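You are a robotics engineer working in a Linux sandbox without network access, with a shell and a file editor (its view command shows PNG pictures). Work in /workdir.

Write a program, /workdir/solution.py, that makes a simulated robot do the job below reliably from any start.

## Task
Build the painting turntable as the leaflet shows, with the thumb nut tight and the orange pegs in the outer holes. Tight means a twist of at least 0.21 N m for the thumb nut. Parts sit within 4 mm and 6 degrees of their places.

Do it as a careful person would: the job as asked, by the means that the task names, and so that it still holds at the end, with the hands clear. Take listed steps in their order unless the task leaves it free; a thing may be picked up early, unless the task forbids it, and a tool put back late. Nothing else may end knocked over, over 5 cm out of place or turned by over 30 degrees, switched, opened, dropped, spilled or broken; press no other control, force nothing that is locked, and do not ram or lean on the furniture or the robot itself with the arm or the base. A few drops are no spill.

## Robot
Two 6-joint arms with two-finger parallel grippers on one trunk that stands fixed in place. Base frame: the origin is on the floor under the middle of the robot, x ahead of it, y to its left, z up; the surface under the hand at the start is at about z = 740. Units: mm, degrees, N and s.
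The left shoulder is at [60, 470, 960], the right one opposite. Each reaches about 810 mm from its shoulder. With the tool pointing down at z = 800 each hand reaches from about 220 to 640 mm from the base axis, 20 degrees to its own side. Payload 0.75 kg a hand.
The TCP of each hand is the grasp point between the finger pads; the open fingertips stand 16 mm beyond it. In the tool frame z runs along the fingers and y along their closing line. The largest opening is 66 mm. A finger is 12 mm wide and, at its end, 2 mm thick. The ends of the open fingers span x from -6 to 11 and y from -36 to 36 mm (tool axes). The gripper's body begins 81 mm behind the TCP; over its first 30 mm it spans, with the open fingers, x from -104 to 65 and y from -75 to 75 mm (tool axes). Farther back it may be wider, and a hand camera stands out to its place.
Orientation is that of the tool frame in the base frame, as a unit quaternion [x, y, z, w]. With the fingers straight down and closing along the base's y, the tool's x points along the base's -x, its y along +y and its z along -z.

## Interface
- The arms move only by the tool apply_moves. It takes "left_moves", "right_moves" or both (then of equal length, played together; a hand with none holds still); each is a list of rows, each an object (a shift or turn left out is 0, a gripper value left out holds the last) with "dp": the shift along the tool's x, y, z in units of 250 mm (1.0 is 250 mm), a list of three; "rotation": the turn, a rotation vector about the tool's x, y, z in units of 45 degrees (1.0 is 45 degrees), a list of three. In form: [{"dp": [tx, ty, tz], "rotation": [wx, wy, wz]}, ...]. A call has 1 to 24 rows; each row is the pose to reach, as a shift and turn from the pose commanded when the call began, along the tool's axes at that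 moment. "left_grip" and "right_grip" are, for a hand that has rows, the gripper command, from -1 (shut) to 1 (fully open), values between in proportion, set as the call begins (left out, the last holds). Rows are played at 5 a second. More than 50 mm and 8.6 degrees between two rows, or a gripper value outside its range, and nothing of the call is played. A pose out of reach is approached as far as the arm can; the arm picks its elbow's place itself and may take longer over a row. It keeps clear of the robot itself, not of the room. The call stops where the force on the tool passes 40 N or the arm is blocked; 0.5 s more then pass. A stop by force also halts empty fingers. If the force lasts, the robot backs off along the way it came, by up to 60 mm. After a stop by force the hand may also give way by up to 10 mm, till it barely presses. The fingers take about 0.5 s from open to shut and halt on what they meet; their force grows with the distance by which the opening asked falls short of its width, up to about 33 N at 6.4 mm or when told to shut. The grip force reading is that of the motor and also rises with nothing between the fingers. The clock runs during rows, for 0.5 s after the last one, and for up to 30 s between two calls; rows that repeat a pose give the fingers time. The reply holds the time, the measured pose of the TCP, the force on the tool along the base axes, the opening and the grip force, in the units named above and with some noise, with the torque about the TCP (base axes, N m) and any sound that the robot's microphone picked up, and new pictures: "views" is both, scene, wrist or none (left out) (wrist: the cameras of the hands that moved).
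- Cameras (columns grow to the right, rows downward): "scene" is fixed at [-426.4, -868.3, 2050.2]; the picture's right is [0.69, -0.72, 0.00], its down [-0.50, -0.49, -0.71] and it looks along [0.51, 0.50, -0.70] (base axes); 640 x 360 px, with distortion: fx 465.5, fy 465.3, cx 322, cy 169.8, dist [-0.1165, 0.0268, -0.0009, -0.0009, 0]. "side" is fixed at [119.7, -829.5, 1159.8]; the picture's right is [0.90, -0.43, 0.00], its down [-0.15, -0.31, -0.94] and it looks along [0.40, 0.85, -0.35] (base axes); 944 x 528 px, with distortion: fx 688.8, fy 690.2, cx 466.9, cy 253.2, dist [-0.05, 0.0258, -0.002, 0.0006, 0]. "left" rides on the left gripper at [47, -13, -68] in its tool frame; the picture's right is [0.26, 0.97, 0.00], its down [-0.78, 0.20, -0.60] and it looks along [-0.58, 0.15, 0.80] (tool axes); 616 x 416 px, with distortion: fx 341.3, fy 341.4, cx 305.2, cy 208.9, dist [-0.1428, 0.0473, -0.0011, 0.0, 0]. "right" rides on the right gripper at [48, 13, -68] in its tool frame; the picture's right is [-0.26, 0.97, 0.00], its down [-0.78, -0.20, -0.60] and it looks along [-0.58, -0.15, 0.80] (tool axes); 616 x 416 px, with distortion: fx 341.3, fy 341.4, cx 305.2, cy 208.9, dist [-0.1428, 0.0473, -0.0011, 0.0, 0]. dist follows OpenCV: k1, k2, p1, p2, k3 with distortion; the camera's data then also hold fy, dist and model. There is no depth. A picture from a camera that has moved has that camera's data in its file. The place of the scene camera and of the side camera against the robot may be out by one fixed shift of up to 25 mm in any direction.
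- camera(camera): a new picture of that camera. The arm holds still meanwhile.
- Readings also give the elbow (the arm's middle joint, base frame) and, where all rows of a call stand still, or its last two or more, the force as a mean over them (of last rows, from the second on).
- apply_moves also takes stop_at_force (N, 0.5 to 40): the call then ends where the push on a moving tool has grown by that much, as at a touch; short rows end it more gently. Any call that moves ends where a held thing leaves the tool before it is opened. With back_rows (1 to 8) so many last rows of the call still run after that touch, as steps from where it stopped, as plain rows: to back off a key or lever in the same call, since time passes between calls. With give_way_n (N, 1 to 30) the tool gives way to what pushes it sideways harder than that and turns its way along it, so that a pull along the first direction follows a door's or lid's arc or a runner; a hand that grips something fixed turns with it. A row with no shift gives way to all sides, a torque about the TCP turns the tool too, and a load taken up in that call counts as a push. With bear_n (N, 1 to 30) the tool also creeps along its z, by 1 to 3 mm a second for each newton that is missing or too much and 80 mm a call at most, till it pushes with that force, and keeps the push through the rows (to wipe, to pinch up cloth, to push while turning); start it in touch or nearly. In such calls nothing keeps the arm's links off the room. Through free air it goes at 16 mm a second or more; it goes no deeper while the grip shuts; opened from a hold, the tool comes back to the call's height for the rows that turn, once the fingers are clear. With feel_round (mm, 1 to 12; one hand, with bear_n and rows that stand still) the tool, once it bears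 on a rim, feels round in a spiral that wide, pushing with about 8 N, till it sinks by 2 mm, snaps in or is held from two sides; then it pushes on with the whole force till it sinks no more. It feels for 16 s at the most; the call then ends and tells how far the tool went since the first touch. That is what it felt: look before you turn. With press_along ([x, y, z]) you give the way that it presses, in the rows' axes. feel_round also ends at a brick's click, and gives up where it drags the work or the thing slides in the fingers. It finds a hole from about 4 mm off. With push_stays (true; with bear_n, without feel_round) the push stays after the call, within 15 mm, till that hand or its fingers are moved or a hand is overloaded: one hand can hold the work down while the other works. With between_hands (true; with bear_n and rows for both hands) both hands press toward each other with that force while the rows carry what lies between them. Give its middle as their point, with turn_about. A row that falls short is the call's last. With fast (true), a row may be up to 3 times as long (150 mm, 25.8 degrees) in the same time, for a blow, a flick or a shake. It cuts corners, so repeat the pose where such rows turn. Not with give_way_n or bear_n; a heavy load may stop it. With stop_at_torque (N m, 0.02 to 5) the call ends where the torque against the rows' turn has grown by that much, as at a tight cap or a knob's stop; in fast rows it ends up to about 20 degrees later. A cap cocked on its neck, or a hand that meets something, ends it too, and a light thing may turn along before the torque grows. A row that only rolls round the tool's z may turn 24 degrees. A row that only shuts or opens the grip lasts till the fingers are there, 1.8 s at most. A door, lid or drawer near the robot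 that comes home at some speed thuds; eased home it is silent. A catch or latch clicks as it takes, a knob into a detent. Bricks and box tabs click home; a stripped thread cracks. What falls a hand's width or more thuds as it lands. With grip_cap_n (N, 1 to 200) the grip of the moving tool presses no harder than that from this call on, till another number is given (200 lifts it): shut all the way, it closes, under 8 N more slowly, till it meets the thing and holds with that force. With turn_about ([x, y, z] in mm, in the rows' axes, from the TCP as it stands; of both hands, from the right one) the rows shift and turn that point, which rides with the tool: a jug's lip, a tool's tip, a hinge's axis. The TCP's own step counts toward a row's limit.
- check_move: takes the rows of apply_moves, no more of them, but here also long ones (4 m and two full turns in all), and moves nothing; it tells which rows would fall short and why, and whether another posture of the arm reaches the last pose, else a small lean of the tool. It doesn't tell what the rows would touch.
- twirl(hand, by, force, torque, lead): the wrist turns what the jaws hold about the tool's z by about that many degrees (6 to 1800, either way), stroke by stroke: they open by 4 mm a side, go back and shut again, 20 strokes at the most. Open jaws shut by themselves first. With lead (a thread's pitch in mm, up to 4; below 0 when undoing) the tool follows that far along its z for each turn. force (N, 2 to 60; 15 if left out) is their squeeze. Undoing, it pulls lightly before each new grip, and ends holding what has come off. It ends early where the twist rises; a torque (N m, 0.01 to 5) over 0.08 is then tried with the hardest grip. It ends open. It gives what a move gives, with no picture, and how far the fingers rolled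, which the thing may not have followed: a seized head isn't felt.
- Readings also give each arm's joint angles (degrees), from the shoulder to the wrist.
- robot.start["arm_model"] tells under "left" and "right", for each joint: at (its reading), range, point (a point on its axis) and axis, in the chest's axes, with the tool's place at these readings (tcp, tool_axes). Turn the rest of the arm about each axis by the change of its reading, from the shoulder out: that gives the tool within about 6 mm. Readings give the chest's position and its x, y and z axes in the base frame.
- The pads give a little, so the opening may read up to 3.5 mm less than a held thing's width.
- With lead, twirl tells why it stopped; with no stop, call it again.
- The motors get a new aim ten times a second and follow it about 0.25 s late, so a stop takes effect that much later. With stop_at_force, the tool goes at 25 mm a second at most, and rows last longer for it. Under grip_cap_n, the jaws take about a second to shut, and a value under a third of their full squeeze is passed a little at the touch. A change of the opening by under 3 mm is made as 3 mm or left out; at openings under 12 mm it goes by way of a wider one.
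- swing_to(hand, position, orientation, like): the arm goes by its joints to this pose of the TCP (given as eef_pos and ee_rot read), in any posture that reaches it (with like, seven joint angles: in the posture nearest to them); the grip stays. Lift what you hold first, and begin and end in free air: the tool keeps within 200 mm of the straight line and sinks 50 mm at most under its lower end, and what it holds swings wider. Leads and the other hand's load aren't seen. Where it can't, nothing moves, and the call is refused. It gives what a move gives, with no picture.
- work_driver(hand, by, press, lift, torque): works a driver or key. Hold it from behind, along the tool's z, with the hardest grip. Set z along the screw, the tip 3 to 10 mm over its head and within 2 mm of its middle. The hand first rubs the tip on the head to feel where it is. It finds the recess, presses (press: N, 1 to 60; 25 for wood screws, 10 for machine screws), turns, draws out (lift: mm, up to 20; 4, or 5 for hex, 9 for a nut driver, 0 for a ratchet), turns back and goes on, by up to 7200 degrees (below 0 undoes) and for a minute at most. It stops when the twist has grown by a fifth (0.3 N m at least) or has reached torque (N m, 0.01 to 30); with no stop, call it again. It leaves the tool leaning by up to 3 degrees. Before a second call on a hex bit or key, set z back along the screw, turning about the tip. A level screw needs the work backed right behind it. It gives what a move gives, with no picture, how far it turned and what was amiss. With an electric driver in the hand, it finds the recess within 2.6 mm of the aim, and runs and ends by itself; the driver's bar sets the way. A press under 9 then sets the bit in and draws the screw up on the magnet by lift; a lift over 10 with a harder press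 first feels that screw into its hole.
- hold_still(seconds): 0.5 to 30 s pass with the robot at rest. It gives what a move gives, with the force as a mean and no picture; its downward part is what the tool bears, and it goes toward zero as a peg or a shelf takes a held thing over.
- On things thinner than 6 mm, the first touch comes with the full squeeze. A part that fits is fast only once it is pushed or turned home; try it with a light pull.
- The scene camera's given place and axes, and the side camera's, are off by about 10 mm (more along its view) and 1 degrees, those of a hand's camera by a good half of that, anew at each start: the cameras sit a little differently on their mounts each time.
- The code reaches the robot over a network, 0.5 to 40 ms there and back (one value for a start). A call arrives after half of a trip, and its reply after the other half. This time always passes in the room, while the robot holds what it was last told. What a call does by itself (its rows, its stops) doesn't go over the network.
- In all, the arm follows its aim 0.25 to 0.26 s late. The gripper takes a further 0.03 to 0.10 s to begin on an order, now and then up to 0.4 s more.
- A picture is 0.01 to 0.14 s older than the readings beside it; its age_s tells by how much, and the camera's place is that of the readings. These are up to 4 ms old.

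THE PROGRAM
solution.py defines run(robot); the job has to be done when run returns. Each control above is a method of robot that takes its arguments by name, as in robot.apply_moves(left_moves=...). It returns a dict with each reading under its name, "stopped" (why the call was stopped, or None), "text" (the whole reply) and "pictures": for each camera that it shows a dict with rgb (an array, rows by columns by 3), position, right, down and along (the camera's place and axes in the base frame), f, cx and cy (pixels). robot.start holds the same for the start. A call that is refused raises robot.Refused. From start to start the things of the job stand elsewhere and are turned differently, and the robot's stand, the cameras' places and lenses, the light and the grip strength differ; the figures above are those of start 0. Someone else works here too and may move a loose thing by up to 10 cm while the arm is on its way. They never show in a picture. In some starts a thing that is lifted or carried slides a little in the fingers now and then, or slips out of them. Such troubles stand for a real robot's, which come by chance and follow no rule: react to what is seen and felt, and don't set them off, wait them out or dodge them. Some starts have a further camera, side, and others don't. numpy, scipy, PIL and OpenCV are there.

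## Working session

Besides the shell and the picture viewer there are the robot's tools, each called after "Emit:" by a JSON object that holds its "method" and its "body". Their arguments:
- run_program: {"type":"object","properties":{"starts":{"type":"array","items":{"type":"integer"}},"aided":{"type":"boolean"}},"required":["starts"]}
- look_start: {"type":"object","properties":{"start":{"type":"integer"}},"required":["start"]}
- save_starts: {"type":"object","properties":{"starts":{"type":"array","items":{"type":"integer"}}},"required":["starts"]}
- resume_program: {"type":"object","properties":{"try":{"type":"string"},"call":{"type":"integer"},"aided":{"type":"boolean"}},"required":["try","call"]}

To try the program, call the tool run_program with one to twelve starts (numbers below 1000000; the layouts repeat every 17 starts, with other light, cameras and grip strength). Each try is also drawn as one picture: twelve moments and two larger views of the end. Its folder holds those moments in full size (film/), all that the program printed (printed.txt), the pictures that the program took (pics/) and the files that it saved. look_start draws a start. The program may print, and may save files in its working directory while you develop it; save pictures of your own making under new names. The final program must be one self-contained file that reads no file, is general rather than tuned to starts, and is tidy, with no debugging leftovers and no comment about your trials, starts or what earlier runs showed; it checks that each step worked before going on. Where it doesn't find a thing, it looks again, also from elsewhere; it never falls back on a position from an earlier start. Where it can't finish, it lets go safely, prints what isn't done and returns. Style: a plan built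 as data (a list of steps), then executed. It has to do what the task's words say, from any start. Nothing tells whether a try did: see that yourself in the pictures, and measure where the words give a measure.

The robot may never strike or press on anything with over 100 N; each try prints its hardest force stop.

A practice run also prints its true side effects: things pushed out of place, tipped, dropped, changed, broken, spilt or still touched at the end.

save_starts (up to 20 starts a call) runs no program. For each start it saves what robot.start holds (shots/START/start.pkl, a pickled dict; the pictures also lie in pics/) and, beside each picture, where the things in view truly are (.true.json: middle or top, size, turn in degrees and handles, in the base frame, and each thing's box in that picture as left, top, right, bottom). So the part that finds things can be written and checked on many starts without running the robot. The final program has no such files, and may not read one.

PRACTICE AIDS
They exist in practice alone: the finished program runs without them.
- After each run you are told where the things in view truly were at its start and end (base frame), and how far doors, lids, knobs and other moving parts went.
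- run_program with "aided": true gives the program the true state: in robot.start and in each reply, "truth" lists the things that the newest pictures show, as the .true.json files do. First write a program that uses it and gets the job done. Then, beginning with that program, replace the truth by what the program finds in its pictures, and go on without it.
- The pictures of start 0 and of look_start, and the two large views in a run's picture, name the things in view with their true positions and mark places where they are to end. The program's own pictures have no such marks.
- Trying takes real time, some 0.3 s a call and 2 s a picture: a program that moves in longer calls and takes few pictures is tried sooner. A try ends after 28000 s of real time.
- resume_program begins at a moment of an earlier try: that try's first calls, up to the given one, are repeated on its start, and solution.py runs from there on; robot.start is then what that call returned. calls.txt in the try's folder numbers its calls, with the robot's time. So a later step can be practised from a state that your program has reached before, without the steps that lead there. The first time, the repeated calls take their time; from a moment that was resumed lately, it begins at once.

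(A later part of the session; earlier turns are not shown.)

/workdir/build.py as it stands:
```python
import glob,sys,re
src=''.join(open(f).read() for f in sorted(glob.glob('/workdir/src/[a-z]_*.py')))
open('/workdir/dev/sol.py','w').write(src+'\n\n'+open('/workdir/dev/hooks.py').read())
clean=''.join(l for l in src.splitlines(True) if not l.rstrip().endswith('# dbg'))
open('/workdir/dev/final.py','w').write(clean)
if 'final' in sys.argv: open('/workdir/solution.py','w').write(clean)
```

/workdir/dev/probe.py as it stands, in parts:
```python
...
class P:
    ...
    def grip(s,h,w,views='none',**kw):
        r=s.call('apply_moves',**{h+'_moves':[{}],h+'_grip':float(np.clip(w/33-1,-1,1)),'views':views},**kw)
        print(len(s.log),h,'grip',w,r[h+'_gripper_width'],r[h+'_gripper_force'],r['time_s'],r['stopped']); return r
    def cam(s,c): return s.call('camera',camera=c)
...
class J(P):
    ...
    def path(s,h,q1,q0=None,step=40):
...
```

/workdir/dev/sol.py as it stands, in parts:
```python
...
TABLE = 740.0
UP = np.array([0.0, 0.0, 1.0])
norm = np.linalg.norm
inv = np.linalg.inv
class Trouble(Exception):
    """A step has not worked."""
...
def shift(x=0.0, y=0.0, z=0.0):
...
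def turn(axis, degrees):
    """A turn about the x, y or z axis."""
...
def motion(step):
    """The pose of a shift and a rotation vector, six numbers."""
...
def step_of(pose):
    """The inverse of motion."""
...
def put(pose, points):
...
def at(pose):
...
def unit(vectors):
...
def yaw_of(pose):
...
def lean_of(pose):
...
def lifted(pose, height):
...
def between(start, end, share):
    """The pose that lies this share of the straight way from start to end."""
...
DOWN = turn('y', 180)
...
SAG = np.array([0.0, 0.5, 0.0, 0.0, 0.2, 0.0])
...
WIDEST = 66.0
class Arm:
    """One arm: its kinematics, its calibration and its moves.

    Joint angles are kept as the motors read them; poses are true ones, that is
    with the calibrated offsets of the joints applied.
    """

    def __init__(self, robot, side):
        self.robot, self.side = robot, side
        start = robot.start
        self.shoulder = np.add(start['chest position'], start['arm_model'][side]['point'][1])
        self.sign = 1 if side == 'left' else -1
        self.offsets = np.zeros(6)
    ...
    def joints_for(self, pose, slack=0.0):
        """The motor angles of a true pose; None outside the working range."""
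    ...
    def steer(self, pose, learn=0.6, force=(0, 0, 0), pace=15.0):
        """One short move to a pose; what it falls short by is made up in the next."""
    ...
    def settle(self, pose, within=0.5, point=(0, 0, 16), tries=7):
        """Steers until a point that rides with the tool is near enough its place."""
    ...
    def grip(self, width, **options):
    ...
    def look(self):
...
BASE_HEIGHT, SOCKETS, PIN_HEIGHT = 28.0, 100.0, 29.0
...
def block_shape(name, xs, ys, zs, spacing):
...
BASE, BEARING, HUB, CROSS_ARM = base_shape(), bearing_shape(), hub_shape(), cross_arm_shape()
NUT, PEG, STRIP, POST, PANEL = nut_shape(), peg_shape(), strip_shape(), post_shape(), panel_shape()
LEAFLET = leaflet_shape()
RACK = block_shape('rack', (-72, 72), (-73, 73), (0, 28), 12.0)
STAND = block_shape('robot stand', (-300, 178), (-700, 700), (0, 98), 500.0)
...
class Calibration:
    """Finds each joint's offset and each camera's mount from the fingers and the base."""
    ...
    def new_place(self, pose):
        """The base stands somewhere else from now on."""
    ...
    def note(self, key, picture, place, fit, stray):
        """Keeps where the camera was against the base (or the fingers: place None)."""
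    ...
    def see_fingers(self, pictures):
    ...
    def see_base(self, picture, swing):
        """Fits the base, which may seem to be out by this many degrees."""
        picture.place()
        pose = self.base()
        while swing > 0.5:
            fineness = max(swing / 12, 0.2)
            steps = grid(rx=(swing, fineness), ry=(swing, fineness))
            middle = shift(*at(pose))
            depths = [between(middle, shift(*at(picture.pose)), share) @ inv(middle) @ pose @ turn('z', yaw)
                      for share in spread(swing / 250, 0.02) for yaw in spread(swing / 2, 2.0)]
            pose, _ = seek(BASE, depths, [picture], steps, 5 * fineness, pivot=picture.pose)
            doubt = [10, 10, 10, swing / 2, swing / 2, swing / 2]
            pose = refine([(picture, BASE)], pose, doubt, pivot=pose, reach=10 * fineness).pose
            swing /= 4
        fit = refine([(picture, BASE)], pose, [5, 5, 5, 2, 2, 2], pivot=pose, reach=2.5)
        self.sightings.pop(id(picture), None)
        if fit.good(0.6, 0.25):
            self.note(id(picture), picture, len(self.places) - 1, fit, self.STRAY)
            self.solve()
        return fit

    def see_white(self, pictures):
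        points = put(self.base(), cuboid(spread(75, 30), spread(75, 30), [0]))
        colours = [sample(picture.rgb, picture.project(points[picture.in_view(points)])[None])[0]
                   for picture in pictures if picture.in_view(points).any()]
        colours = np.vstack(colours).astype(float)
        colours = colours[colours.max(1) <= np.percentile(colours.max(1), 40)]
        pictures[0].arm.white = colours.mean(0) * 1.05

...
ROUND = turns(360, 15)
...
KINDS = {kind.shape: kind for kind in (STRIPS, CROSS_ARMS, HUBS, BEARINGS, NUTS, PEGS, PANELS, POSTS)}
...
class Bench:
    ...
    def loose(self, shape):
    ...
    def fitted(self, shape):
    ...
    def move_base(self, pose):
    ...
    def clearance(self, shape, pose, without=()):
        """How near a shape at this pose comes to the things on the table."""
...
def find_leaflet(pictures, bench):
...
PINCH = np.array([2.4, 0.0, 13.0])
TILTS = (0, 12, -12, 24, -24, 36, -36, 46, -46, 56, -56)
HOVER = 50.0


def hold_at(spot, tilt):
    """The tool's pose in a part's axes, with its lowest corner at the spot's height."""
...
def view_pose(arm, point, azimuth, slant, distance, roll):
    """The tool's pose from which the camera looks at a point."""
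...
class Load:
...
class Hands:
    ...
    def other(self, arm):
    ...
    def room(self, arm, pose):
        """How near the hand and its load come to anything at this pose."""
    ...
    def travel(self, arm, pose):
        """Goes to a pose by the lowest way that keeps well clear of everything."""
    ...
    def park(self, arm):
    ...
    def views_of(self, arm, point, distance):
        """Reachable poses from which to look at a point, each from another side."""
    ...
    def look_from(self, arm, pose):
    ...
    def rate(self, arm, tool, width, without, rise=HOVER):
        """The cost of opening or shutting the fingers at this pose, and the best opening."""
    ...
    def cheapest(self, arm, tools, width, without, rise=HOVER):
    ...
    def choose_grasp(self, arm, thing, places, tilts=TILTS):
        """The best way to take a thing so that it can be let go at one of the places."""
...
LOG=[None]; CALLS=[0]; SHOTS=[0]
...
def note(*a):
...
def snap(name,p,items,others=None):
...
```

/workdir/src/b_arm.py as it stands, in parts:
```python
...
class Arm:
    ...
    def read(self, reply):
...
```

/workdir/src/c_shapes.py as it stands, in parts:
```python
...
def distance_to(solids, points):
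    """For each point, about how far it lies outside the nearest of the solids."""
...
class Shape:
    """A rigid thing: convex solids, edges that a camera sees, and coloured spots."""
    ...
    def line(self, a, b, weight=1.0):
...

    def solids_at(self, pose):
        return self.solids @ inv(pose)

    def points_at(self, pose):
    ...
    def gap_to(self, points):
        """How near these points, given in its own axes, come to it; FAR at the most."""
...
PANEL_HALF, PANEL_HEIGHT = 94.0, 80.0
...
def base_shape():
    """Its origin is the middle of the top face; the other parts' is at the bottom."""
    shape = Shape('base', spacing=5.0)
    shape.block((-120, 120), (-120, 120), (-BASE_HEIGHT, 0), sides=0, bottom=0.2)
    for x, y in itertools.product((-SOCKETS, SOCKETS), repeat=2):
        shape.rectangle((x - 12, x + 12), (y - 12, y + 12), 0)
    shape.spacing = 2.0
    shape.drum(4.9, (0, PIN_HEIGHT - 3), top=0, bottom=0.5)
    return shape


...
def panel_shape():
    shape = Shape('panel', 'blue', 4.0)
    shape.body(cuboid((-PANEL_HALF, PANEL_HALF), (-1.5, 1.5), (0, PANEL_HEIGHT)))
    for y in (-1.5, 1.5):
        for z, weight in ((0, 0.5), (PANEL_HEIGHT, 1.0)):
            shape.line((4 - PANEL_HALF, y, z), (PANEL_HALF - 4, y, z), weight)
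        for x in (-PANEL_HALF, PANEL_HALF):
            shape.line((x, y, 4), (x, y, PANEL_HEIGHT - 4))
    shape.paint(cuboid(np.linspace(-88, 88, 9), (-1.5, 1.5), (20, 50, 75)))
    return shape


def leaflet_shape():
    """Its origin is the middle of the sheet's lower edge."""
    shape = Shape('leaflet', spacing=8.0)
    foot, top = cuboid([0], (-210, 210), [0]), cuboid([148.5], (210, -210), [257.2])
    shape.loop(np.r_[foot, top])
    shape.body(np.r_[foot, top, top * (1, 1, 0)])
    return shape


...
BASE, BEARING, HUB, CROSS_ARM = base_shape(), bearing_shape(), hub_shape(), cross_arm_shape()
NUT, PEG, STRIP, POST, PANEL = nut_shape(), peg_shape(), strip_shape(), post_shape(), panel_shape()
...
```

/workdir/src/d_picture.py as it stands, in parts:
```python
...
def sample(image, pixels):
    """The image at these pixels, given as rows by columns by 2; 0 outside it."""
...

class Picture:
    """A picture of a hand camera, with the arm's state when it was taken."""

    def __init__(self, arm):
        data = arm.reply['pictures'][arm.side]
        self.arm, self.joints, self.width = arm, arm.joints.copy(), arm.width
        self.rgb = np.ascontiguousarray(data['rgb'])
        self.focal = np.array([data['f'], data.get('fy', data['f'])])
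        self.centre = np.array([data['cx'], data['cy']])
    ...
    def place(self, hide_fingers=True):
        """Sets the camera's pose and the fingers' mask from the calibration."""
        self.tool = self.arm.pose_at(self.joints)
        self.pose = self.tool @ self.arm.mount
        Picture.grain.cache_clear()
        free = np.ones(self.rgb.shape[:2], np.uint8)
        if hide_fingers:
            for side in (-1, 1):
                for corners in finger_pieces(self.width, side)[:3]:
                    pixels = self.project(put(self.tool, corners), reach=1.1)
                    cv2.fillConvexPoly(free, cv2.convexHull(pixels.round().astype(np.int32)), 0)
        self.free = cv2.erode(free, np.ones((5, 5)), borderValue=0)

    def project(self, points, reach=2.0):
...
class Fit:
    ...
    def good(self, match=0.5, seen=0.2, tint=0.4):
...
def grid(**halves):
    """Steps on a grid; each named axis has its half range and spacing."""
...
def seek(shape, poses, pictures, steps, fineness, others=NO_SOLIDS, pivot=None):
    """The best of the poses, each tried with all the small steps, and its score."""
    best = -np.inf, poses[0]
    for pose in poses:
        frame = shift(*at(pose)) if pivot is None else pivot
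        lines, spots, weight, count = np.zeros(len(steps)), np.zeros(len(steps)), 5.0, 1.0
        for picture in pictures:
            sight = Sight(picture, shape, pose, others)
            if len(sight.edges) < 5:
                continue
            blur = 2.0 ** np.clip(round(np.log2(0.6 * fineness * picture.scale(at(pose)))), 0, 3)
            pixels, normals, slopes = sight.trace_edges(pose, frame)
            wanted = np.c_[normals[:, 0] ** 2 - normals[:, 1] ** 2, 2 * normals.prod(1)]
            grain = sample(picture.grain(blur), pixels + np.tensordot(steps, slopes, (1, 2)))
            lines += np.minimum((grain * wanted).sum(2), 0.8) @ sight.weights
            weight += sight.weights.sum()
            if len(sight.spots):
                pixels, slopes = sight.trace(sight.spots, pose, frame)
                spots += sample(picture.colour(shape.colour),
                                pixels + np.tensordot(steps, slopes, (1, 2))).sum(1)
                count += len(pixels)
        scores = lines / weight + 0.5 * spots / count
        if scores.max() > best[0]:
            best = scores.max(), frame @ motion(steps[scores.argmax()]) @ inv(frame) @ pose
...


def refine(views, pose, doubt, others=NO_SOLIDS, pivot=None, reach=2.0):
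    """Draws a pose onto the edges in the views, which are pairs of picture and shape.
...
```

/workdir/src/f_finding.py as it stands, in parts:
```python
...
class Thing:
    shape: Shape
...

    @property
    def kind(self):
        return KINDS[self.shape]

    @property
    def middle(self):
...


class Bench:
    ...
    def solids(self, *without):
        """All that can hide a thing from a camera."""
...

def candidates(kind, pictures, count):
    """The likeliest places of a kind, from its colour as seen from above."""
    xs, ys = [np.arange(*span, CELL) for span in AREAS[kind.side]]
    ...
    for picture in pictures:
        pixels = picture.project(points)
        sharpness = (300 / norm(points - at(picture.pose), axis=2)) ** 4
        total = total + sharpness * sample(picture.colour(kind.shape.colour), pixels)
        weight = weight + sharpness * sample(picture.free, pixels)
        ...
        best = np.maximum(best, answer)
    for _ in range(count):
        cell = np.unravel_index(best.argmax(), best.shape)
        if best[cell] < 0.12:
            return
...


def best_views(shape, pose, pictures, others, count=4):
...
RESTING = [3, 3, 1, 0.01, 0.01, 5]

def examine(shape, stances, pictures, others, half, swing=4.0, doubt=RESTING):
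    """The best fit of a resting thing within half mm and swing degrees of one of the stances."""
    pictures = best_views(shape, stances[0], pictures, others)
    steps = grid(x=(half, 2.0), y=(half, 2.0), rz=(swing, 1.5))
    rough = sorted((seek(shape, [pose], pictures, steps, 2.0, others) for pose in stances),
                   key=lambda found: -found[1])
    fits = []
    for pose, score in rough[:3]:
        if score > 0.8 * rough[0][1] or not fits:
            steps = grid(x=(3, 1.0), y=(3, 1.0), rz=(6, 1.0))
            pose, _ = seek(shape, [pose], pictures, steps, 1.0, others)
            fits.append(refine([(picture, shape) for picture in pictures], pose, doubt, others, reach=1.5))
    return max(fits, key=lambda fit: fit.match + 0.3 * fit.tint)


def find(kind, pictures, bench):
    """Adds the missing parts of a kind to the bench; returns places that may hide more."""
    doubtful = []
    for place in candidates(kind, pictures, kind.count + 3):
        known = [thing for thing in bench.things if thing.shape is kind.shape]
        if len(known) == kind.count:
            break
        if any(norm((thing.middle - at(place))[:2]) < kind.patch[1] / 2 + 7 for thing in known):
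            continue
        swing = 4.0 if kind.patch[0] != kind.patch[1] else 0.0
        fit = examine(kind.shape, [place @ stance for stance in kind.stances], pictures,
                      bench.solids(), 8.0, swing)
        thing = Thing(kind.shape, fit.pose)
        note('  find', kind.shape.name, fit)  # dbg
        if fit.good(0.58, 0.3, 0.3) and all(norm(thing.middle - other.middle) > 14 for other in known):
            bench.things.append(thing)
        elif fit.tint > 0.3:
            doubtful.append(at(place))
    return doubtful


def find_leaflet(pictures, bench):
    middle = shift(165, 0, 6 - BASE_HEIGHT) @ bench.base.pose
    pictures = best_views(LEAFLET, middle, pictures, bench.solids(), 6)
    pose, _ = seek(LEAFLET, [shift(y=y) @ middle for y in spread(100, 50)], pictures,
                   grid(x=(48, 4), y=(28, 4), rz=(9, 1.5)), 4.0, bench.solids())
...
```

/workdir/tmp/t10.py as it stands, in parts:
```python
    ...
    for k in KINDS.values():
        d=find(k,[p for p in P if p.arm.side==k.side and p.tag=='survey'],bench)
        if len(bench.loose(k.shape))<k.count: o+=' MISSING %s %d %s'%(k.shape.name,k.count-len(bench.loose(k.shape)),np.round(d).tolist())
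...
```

View /workdir/tmp/a.png

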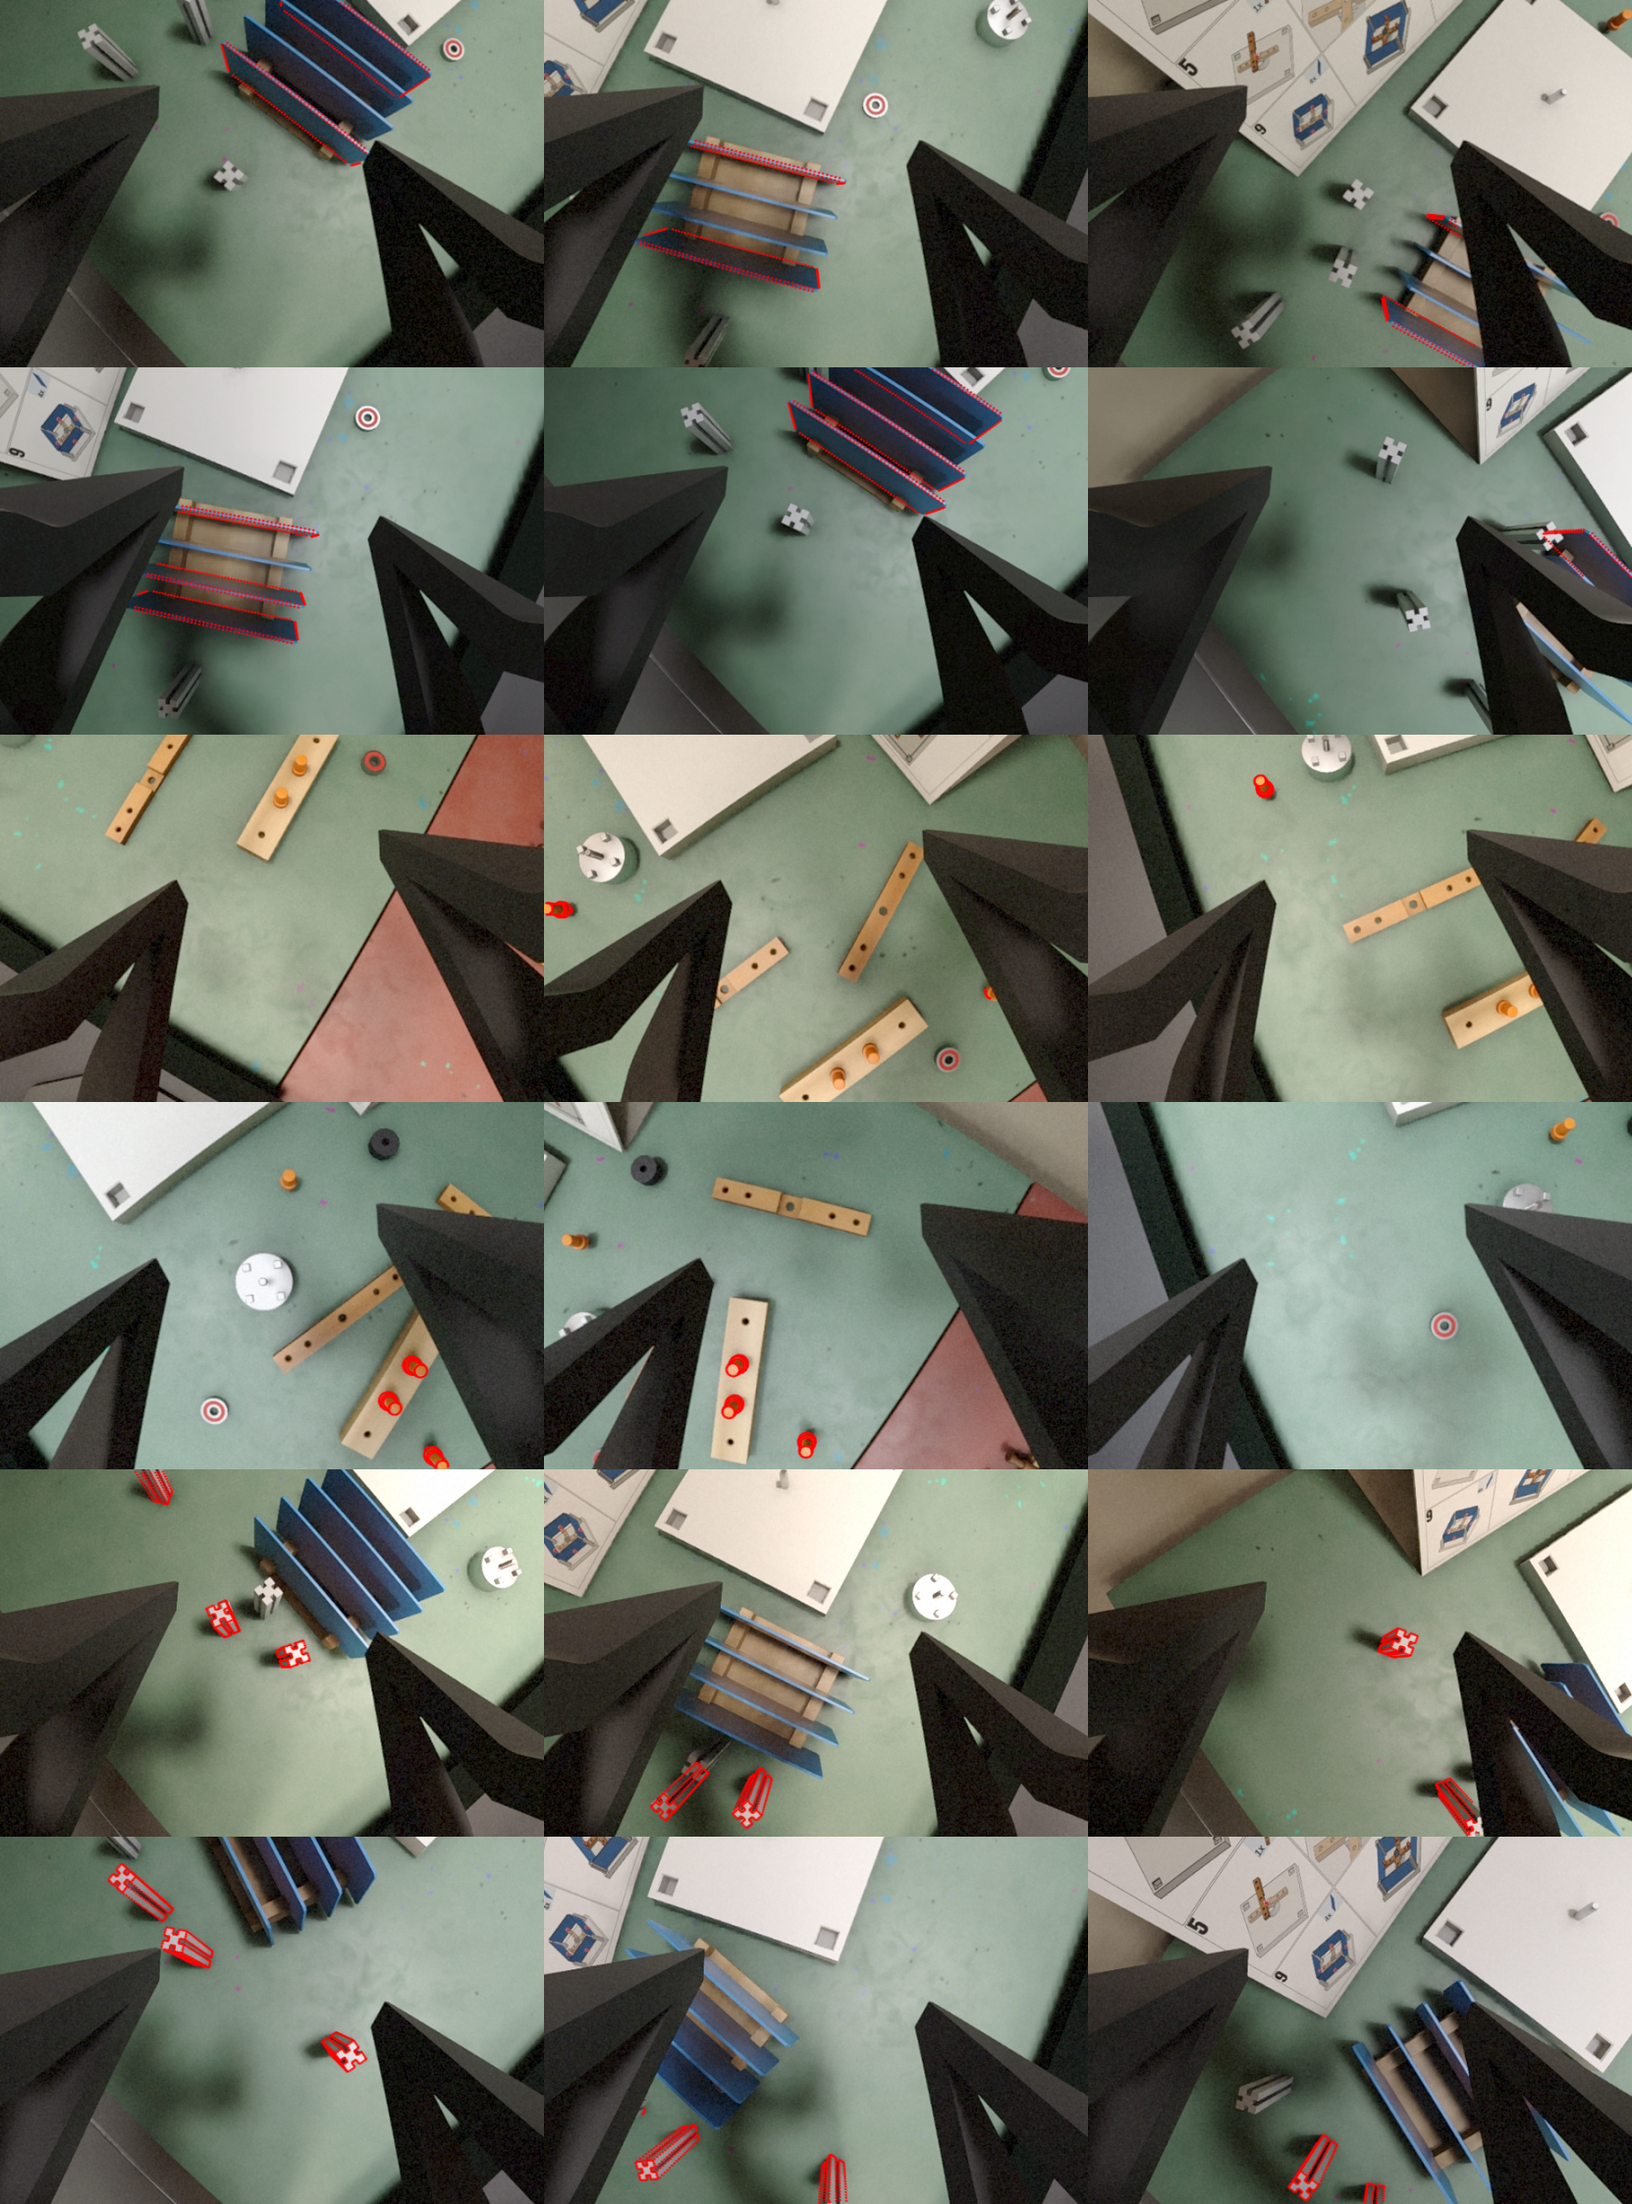

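```bash
cd /workdir && python3 - <<'EOF'
s=open('src/c_shapes.py').read()
s=s.replace("Shape('base', spacing=5.0)","Shape('base', 'grey', 5.0)").replace("Shape('leaflet', spacing=8.0)","Shape('leaflet', 'grey', 8.0)")
s=s.replace("for z, weight in ((0, 0.5), (PANEL_HEIGHT, 1.0)):","for z, weight in ((0, 0.15), (PANEL_HEIGHT, 1.0)):")
s=s.replace("shape.line((x, y, 4), (x, y, PANEL_HEIGHT - 4))","shape.line((x, y, 4), (x, y, PANEL_HEIGHT - 4), 0.7)")
open('src/c_shapes.py','w').write(s)
s=open('src/f_finding.py').read()
s=s.replace('''def candidates(kind, pictures, count):
    """The likeliest places of a kind, from its colour as seen from above."""''','''def candidates(kind, pictures, known):
    """The likeliest places of a kind, from its colour as seen from above."""''')
s=s.replace('''        pixels = picture.project(points)
        sharpness = (300 / norm(points - at(picture.pose), axis=2)) ** 4
''','''        unexplained = np.ones_like(picture.free)
        for thing in known:
            if thing.shape.colour == kind.shape.colour and thing.shape is not kind.shape:
                cover(unexplained, picture.project(thing.shape.points_at(thing.pose)))
        pixels = picture.project(points)
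        sharpness = (300 / norm(points - at(picture.pose), axis=2)) ** 4
        sharpness *= sample(cv2.erode(unexplained, np.ones((5, 5))), pixels)
''')
s=s.replace("    for _ in range(count):\n        cell","    for _ in range(kind.count + 4):\n        cell")
s=s.replace("if best[cell] < 0.12:","if best[cell] < 0.1:")
a=s.index("def examine("); b=s.index("def find_leaflet")
s=s[:a]+'''def examine(shape, stances, pictures, others, half, swing=4.0, doubt=RESTING):
    """The best fit of a resting thing within half mm and swing degrees of one of the stances."""
    def steps(pose, half, swing, fineness):
        if shape in (BEARING, NUT, PEG) and abs(pose[2, 2]) > 0.9:
            swing = 0.0
        return grid(x=(half, fineness), y=(half, fineness), rz=(swing, 100 / shape.size * fineness))

    pictures = best_views(shape, stances[0], pictures, others)
    rough = sorted((seek(shape, [pose], pictures, steps(pose, half, swing, 2.0), 2.0, others)
                    for pose in stances), key=lambda found: -found[1])
    fits = []
    for pose, score in rough[:3]:
        if score > 0.8 * rough[0][1] or not fits:
            pose, _ = seek(shape, [pose], pictures, steps(pose, 3, 500 / shape.size, 1.0), 1.0, others)
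            fits.append(refine([(picture, shape) for picture in pictures], pose, doubt, others, reach=1.5))
    return max(fits, key=lambda fit: (fit.match + 0.3 * fit.tint) * min(1, fit.seen / 0.4))


def find(kind, pictures, bench):
    """Adds the missing parts of a kind to the bench; returns places that may hide more."""
    doubtful = []
    for place in candidates(kind, pictures, bench.things):
        known = [thing for thing in bench.things if thing.shape is kind.shape]
        if len(known) == kind.count:
            break
        spot = at(place) + UP * (kind.top - 2)
        if any(thing.shape.gap_to(put(inv(thing.pose), [spot])) < 6 for thing in known):
            continue
        others = bench.solids()
        stances = [place @ stance for stance in kind.stances]
        stances = [pose for pose in stances if distance_to(others, Thing(kind.shape, pose).middle[None]) > 0]
        if stances:
            swing = 4.0 if kind.patch[0] != kind.patch[1] else 0.0
            fit = examine(kind.shape, stances, pictures, others, 8.0, swing)
            thing = Thing(kind.shape, fit.pose)
            note('  find', kind.shape.name, fit)  # dbg
            if fit.good(0.56, 0.3, 0.3) and all(norm(thing.middle - other.middle) > 14 for other in known):
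                bench.things.append(thing)
            elif fit.tint > 0.3:
                doubtful.append((fit.match + 0.3 * fit.tint, spot))
    return [spot for _, spot in sorted(doubtful, key=lambda entry: -entry[0])]


'''+s[b:]
open('src/f_finding.py','w').write(s)
s=open('src/c_shapes.py').read()
s=s.replace('''    def solids_at(self, pose):''','''    @property
    def size(self):
        return np.ptp(self.skin[:, :2], axis=0).max()

    def solids_at(self, pose):''')
open('src/c_shapes.py','w').write(s)
s=open('src/d_picture.py').read()
s=s.replace('''                    pixels = self.project(put(self.tool, corners), reach=1.1)
                    cv2.fillConvexPoly(free, cv2.convexHull(pixels.round().astype(np.int32)), 0)
''','''                    cover(free, self.project(put(self.tool, corners), reach=1.1))
''')
s=s.replace('''class Picture:''','''def cover(mask, pixels):
    """Clears the convex patch of a mask that these pixels span."""
    cv2.fillConvexPoly(mask, cv2.convexHull(np.clip(pixels, -9999, 9999).round().astype(np.int32)), 0)


class Picture:''')
s=s.replace("np.zeros(len(steps)), 5.0, 1.0","np.zeros(len(steps)), 15.0, 3.0")
open('src/d_picture.py','w').write(s)
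EOF
python3 build.py; sed -i "s/d=find(k,\[p for p in P if p.arm.side==k.side and p.tag=='survey'\],bench)/d=find(k,[p for p in P if p.arm.side==k.side and p.tag=='survey'],bench)/" tmp/t10.py
(python3 tmp/t10.py 17 18 19 20 21 22 23 24 25 26 27 > tmp/o1.txt 2>&1 &  python3 tmp/t10.py 28 29 30 31 32 33 34 35 36 40 41 > tmp/o2.txt 2>&1; wait; cat tmp/o1.txt tmp/o2.txt | sed 's/leaflet.*t1.00\]//')
```

```text
17 12.8s  
18 13.8s  
19 12.4s  
20 13.0s   MISSING panel 1 [[520.0, 230.0, 826.0], [620.0, 256.0, 826.0]]
21 14.3s  
22 13.1s  
23 13.7s  
24 14.1s   MISSING panel 1 [[488.0, 230.0, 826.0], [396.0, 174.0, 826.0]]
25 13.4s   MISSING peg 1 [[744.0, -314.0, 758.0], [724.0, -312.0, 758.0]]
26 12.7s  
27 12.7s  
28 12.6s  
29 12.9s  
30 12.8s  
31 13.2s   MISSING peg 1 [[680.0, -306.0, 758.0]]
32 13.2s  
33 15.9s   MISSING peg 1 [[608.0, -182.0, 758.0], [766.0, -370.0, 758.0]]
34 13.8s  
35 13.2s  
36 12.7s  
40 13.0s  
41 11.8s  
```

```bash
cd /workdir && cat >> src/g_handling.py <<'EOF'

    # -- finding things

    def missing(self, side):
        return [kind for kind in KINDS.values() if kind.side == side
                and sum(thing.shape is kind.shape for thing in self.bench.things) < kind.count]

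    def survey(self, arm):
        """Looks the arm's side of the table over until all its parts are known."""
        pictures = []
        for sweep in range(3):
            for x, y in SURVEY[arm.side]:
                views = list(self.views_of(arm, np.array([x, y, TABLE + 10]), 340))
                if views:
                    pictures.append(self.look_from(arm, views[sweep % len(views)]))
            for _ in range(2):
                doubtful = [spot for kind in self.missing(arm.side) for spot in find(kind, pictures, self.bench)[:2]]
                if not self.missing(arm.side):
                    return
                for spot in doubtful:
                    for pose in list(self.views_of(arm, spot, 200))[sweep:sweep + 2]:
                        pictures.append(self.look_from(arm, pose))
            pictures = pictures[-10:]
        note('missing', [kind.shape.name for kind in self.missing(arm.side)])  # dbg

    def see_again(self, thing, pictures, half):
        """Measures a resting thing anew; False if it is not there."""
        others = self.bench.solids(thing)
        fit = examine(thing.shape, [thing.pose], pictures, others, half)
        note('  see', thing.shape.name, fit, 'moved', (at(fit.pose) - at(thing.pose)).round(1))  # dbg
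        snap('see ' + thing.shape.name, pictures[-1], [(thing.shape, fit.pose)], others)  # dbg
        if fit.good(0.45, 0.15, 0.3):
            thing.pose = fit.pose
        return fit.good(0.45, 0.15, 0.3)

    def lose(self, thing):
        """Forgets where a part was, looks for it, and gives up the present try."""
        self.bench.things.remove(thing)
        self.survey(self.arms[thing.kind.side])
        raise Trouble('the %s was not where it had been' % thing.shape.name)

    # -- taking and letting go

    def take(self, arm, thing, places, tilts=TILTS):
        arm.grip(WIDEST)
        for _ in range(3):
            grasp = self.choose_grasp(arm, thing, places, tilts)
            if grasp is None:
                raise Trouble('there is no way to take the %s' % thing.shape.name)
            hold, before = inv(thing.pose) @ grasp.tool, thing.pose
            note('  grasp', thing.shape.name, thing.pose, 'tool', grasp.tool, 'cost', grasp.cost, 'opening', grasp.opening)  # dbg
            if grasp.opening < arm.width - 20:
                arm.grip(grasp.opening + 20)
            pictures = [self.look_from(arm, lifted(grasp.tool, HOVER))]
            if not self.see_again(thing, pictures, 10):
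                self.lose(thing)
            if norm(at(thing.pose) - at(before)) < 8:
                break
        arm.grip(grasp.opening)
        for height in (36, 24):
            arm.steer(lifted(thing.pose @ hold, height))
        if not self.see_again(thing, pictures + [arm.look()], 4):
            arm.steer(lifted(arm.pose, 40))
            self.lose(thing)
        for height in (16, 9, 4):
            arm.steer(lifted(thing.pose @ hold, height))
        arm.settle(thing.pose @ hold, 0.8, tries=4)
        error = step_of(inv(arm.pose) @ thing.pose @ hold)
        arm.grip(0)
        note('  shut', arm.width, arm.reply[arm.side + '_gripper_force'], 'error', error)  # dbg
        if not -4.5 < arm.width - thing.kind.width < 2.5 or arm.width < 0.8:
            self.let_go(arm, grasp.opening)
            self.lose(thing)
        arm.load = Load(thing, motion(error * (1, 0, 1, 0, 1, 0)) @ inv(hold), arm.width)
        start = arm.pose
        for height in (3, 7, 13, 24, 40):
            arm.steer(lifted(start, height))
        self.see_load(arm, arm.look())

    def see_load(self, arm, picture):
        """Measures how the part sits between the fingers."""
        load = arm.load
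        pivot, pose = picture.tool @ shift(*PINCH), picture.tool @ load.pose
        fit = refine([(picture, load.thing.shape)], pose, [1.5, 0.3, 0.6, 0.5, 2, 0.5], pivot=pivot, reach=1.2)
        note('  load', load.thing.shape.name, fit, 'change', step_of(inv(pivot) @ fit.pose @ inv(pose) @ pivot), 'width', arm.width)  # dbg
        snap('load ' + load.thing.shape.name, picture, [(load.thing.shape, fit.pose)])  # dbg
        if fit.good(0.45, 0.05, 0.3):
            load.pose = inv(picture.tool) @ fit.pose

    def let_go(self, arm, opening):
        """Opens the fingers and draws them straight up."""
        if arm.load:
            arm.load.thing.pose = arm.pose @ arm.load.pose
        arm.load, start = None, arm.pose
        arm.grip(opening)
        for height in (5, 14, 28, HOVER):
            arm.steer(lifted(start, height))

    def best_place(self, arm, places, rise=HOVER):
        """Of these poses for the load, the one that the hand has most room for."""
        thing = arm.load.thing
        grasp = self.cheapest(arm, [place @ inv(arm.load.pose) for place in places], thing.kind.width, (thing,), rise)
        if grasp is None:
            raise Trouble('the %s cannot be brought to its place' % thing.shape.name)
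        return grasp.tool @ arm.load.pose, grasp.opening

    def lower(self, arm, place, mouth, force):
        """Lowers the load to a place that it enters mouth mm higher up; tells what is left."""
        tool = place @ inv(arm.load.pose)
        foot = put(inv(tool), put(place, arm.load.thing.shape.skin).mean(0) * (1, 1, 0)
                   + UP * put(place, arm.load.thing.shape.skin)[:, 2].min())

        def left():
            return (put(arm.pose, foot) - put(tool, foot))[2]

        for height in (7, 4.5):
            arm.steer(lifted(tool, mouth + height))
        arm.settle(lifted(tool, mouth + 2.5), 0.4, foot)
        height = mouth + 2.5
        while height > -2 and left() < height + 2.5:
            height = max(-2, height - (1.5 if height > mouth - 5 else 4))
            arm.steer(lifted(tool, height), learn=0)
        push = 0.0
        while push < (force if left() < mouth - 2 or mouth == 0 else 4):
            before = left()
            arm.steer(lifted(tool, before - 2), learn=0, force=(0, 0, -min(push + 4, force)))
            if left() > before - 0.7:
                push += 4
        rest = left()
        note('  lowered', arm.load.thing.shape.name, 'left', rest, 'mouth', mouth)  # dbg
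        arm.steer(lifted(tool, rest - 1), learn=0)
        return rest

    def set_down(self, arm, places):
        place, opening = self.best_place(arm, places)
        self.travel(arm, lifted(place @ inv(arm.load.pose), 20))
        self.lower(arm, place, 0, 0)
        thing = arm.load.thing
        self.let_go(arm, opening)
        thing.pose = place
        self.see_again(thing, [arm.look()], 6)
EOF
python3 - <<'EOF'
s=open('/workdir/src/g_handling.py').read()
s=s.replace("HOVER = 50.0\n","""HOVER = 50.0
SURVEY = {'right': [(320, -40), (330, -260), (330, -470), (560, -480), (720, -440), (720, -240), (540, -260)],
          'left': [(680, 250), (700, 400), (560, 320), (430, 390), (430, 200)]}
""")
open('/workdir/src/g_handling.py','w').write(s)
EOF
cat > src/h_building.py <<'EOF'


# ---------------------------------------------------------------- building

# Views of the base: azimuth, slant, distance and the camera's roll.
FAR_VIEWS = [(30, 40, 340, 0), (20, 58, 380, 30), (0, 45, 300, 0), (80, 30, 300, 150), (140, 15, 230, -90),
             (100, 45, 300, -90), (60, 45, 380, -90), (60, 15, 230, -90), (-20, 45, 380, 120)]
NEAR_VIEWS = [(60, 20, 260, 0), (60, 5, 230, 150), (120, 30, 230, -90), (0, 30, 230, 60), (60, 10, 230, -90)]
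WORK_X = 335.0
DRAG = 13.0


class Builder(Hands):

    def __init__(self, robot):
        super().__init__(robot)
        self.calibration = Calibration(list(self.arms.values()))
        self.calibration.new_place(self.bench.base.pose)
        self.home = None

    def use(self, side):
        arm = self.arms[side]
        self.park(self.other(arm))
        return arm

    # -- calibrating

    def look_at_base(self, arm, views, swings):
        pictures, swings = [], list(swings)
        for view in views:
            pose = view_pose(arm, at(self.bench.base.pose), *view)
            if arm.joints_for(pose) is not None and self.room(arm, pose) > 20:
                pictures.append(self.look_from(arm, pose))
                if arm.side not in self.calibration.sightings:
                    arm.grip(30)
                    self.calibration.see_fingers([pictures[-1], arm.look()])
                    arm.grip(WIDEST)
                fit = self.calibration.see_base(pictures[-1], swings[0])
                note('  base', arm.side, view, fit)  # dbg
                if fit.good(0.6, 0.25) and swings[1:]:
                    swings.pop(0)
                self.bench.move_base(self.calibration.base())
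        for picture in pictures:
            if not self.calibration.agrees(picture):
                self.calibration.see_base(picture, 1.0)
        self.bench.move_base(self.calibration.base())
        note('calibrated', arm.side, self.bench.base.pose, arm.offsets, np.sqrt((self.calibration.misses(self.calibration.values) ** 2).mean(1)))  # dbg
        if sum(map(self.calibration.agrees, pictures)) < 3:
            raise Trouble('the %s camera does not find the base' % arm.side)
        return pictures

    def calibrate(self):
        pictures = []
        for side in self.arms:
            own = self.look_at_base(self.use(side), FAR_VIEWS, (14, 8, 6, 6, 4, 3))
            self.calibration.see_fingers(own)
            self.calibration.see_white(own)
            pictures += own
        for picture in pictures:
            picture.place()
        self.bench.move_base(self.calibration.base())
        self.home = self.bench.base.pose
        self.bench.things.append(Thing(LEAFLET, find_leaflet(pictures, self.bench).pose))

    def find_parts(self):
        for side in ('left', 'right'):
            self.survey(self.use(side))
        panels = sorted(self.bench.loose(PANEL), key=lambda panel: at(panel.pose)[1])
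        middle = np.mean([at(panel.pose) for panel in panels], 0)
        self.bench.things.append(Thing(RACK, shift(*middle[:2], TABLE) @ turn('z', yaw_of(panels[0].pose))))
        for thing in self.bench.things: note('thing', thing.shape.name, thing.pose)  # dbg

    # -- moving the base

    def work_place(self):
        return shift(WORK_X, np.clip(at(self.home)[1], 0, 15), at(self.home)[2]) @ turn('z', yaw_of(self.home))

    def lane_gap(self, shape, pose):
        """How near a thing lies to the lane that the base is slid along."""
        points = shape.points_at(pose) * (1, 1, 0)
        return min(BASE.gap_to(put(inv(between(self.home, self.work_place(), share)), points) * (1, 1, 0) - UP)
                   for share in np.linspace(0, 1, 6))

    def free_places(self, arm, thing):
        """Poses on the table, near the arm and clear of the base's lane."""
        level = shift(0, 0, at(thing.pose)[2]) @ turn('z', -yaw_of(thing.pose)) @ shift(*-at(thing.pose)) @ thing.pose
        spots = [shift(x, arm.sign * y) for x in range(270, 500, 25) for y in range(200, 480, 25)]

        def worth(spot):
            around = block_shape('', (-45, 45), (-45, 45), (0, 30), 15.0)
            gap = self.bench.clearance(around, lifted(spot, TABLE), (thing,))
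            return gap - norm(at(spot)[:2] - (380, arm.sign * 280)) / 30
        spot = max(spots, key=worth)
        return [spot @ yaw @ level for yaw in ROUND]

    def move_aside(self, thing):
        arm = self.use(thing.kind.side)
        places = self.free_places(arm, thing)
        self.take(arm, thing, places)
        self.set_down(arm, places)

    def clear_lane(self):
        for thing in list(self.bench.things):
            if thing.shape in KINDS and thing.kind.side == 'right' and thing.kind.spots:
                note('lane', thing.shape.name, self.lane_gap(thing.shape, thing.pose))  # dbg
                if self.lane_gap(thing.shape, thing.pose) < 12:
                    self.move_aside(thing)

    def slide_base(self, spot, width, goal):
        """Takes the base by something that stands on its middle and slides it to the goal."""
        arm, base = self.use('right'), self.bench.base
        holds = [turn('z', yaw) @ hold_at(spot, tilt) for tilt in range(30, 60, 4) for yaw in range(0, 360, 15)]
        rated = [(self.rate(arm, base.pose @ hold, width, self.bench.fitted(BASE)),
                  self.rate(arm, goal @ hold, width, self.bench.things), hold) for hold in holds]
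        _, hold = min(((a.cost + b.cost + lean_of(hold @ DOWN) / 8, hold) for a, b, hold in rated if a and b),
                      key=lambda entry: entry[0])
        arm.grip(width + 24)
        self.travel(arm, lifted(base.pose @ hold, HOVER))
        for height in (30, 16, 6):
            arm.steer(lifted(base.pose @ hold, height))
        arm.settle(base.pose @ hold, 0.8, tries=4)
        arm.grip(0)
        note('  shut', arm.width)  # dbg
        start = arm.pose
        end = goal @ inv(base.pose) @ start
        way = at(end) - at(start)
        count = int(norm(way) / 8) + 1
        for index in range(count + 8):
            share = min(1.0, max(0, index - 2) / count)
            arm.steer(between(start, end, share), learn=0.4, force=unit(way) * DRAG * min(1, (index + 1) / 4))
        reached = arm.pose
        arm.trail = -SAG
        arm.heading = np.zeros(6)
        arm.goal = arm.joints.copy()
        arm.steer(reached, learn=0, pace=8.0)
        self.bench.move_base(shift(*(at(arm.pose) - at(start)) * (1, 1, 0)) @ base.pose)
        self.let_go(arm, width + 24)

    def draw_base(self):
        self.slide_base(shift(z=6), 10, self.work_place())
        self.calibration.new_place(self.bench.base.pose)
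        self.look_at_base(self.use('right'), NEAR_VIEWS, (6, 2))
        self.look_at_base(self.use('left'), NEAR_VIEWS, (3, 2))

    # -- fitting parts

    def fit_part(self, side, thing, seats, mouth, force, host):
        arm = self.use(side)
        places = [seat @ same for seat in seats for same in thing.kind.alike]
        self.take(arm, thing, places)
        place, opening = self.best_place(arm, places, mouth + 15)
        self.travel(arm, lifted(place @ inv(arm.load.pose), mouth + 12))
        picture = arm.look()
        self.see_load(arm, picture)
        snap('hover', picture, [(other.shape, other.pose) for other in self.bench.things if other.fitted])  # dbg
        self.lower(arm, place, mouth, force)
        snap('down', arm.look(), [(thing.shape, arm.pose @ arm.load.pose)])  # dbg
        self.let_go(arm, opening)
        thing.fitted = True
        self.see_again(thing, [arm.look()], 3)
        note('fitted', thing.shape.name, inv(self.bench.base.pose) @ thing.pose)  # dbg

    def fit_bearing(self):
        self.fit_part('right', self.bench.loose(BEARING)[0], [self.bench.base.pose], PIN_HEIGHT, 8, self.bench.base)

    def fit_hub(self):
        self.fit_part('right', self.bench.loose(HUB)[0], [self.bench.base.pose], PIN_HEIGHT, 8, self.bench.base)


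PLAN = [Builder.calibrate, Builder.find_parts, Builder.clear_lane, Builder.draw_base, Builder.fit_bearing, Builder.fit_hub]
EOF
python3 - <<'EOF'
s=open('/workdir/src/e_calibration.py').read()
s=s.replace("self.sightings.pop(id(picture), None)","self.sightings.pop(tuple(picture.joints), None)").replace("self.note(id(picture),","self.note(tuple(picture.joints),")
s=s.replace('''    def see_white(''','''    def agrees(self, picture):
        misses = dict(zip(self.sightings, self.misses(self.values)))
        return norm(misses.get(tuple(picture.joints), np.inf)) < 6.5

    def see_white(''')
open('/workdir/src/e_calibration.py','w').write(s)
EOF
cat > dev/runner.py <<'EOF'
import os
os.environ.setdefault('OMP_NUM_THREADS','1'); os.environ.setdefault('OPENBLAS_NUM_THREADS','1')
import sys,pickle,time,json,traceback,io
import sol
from sol import *
cv2.setNumThreads(1)
class Proxy:
    def __init__(s,robot): s.r=robot; s.start=robot.start; s.Refused=robot.Refused
    def __getattr__(s,name):
        f=getattr(s.r,name)
        def g(**k):
            sol.CALLS[0]+=1; r=f(**k)
            t=r.get('text','')
            for l in t.splitlines():
                if any(w in l.lower() for w in ('sound','heard','stopped','reach','slid','left the')): note('!!',l[:200])
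            return r
        return g
SHARED={'shape:'+s.name:s for s in list(KINDS)+[BASE,LEAFLET,RACK,STAND]}
class P(pickle.Pickler):
    def persistent_id(s,o):
        if isinstance(o,Proxy): return 'robot'
        if isinstance(o,Shape): return 'shape:'+o.name
def load(f,robot):
    class U(pickle.Unpickler):
        def persistent_load(s,i): return robot if i=='robot' else SHARED[i]
    return U(open(f,'rb')).load()
def save(b,f):
    for a in b.arms.values(): a.reply={k:v for k,v in a.reply.items() if k!='pictures'}
    P(open(f,'wb')).dump(b)
def run(robot):
    cfg=json.load(open('/workdir/dev/cfg.json')); robot=Proxy(robot); sol.LOG[0]=open('log.txt','w'); t0=time.time()
    first=0
    if cfg.get('state'):
        b=load(cfg['state'],robot); first,sol.CALLS[0]=map(int,os.path.basename(cfg['state'])[:-4].split('_')[1:])
    else: b=Builder(robot)
    if cfg.get('script'):
        exec(open(cfg['script']).read(),dict(vars(sol),b=b,robot=robot,save=save)); return
    for i in range(first,min(len(PLAN),cfg.get('last',99))):
        note('=== step',i,PLAN[i].__name__,'wall %.0f cpu %.0f'%(time.time()-t0,time.process_time()))
        try: PLAN[i](b)
        except Exception: note(traceback.format_exc()); print('failed in step',i,traceback.format_exc()[-600:]); return
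        save(b,'state_%d_%d.pkl'%(i+1,sol.CALLS[0]))
    print('done wall %.0f cpu %.0f calls %d'%(time.time()-t0,time.process_time(),sol.CALLS[0]))
EOF
echo '{}' > dev/cfg.json
cat > solution.py <<'EOF'
import sys; sys.path.insert(0,'/workdir/dev')
from runner import run
EOF
python3 build.py && python3 -c "
import sys; sys.path.insert(0,'dev'); import runner"
```

```text
(no output)
```

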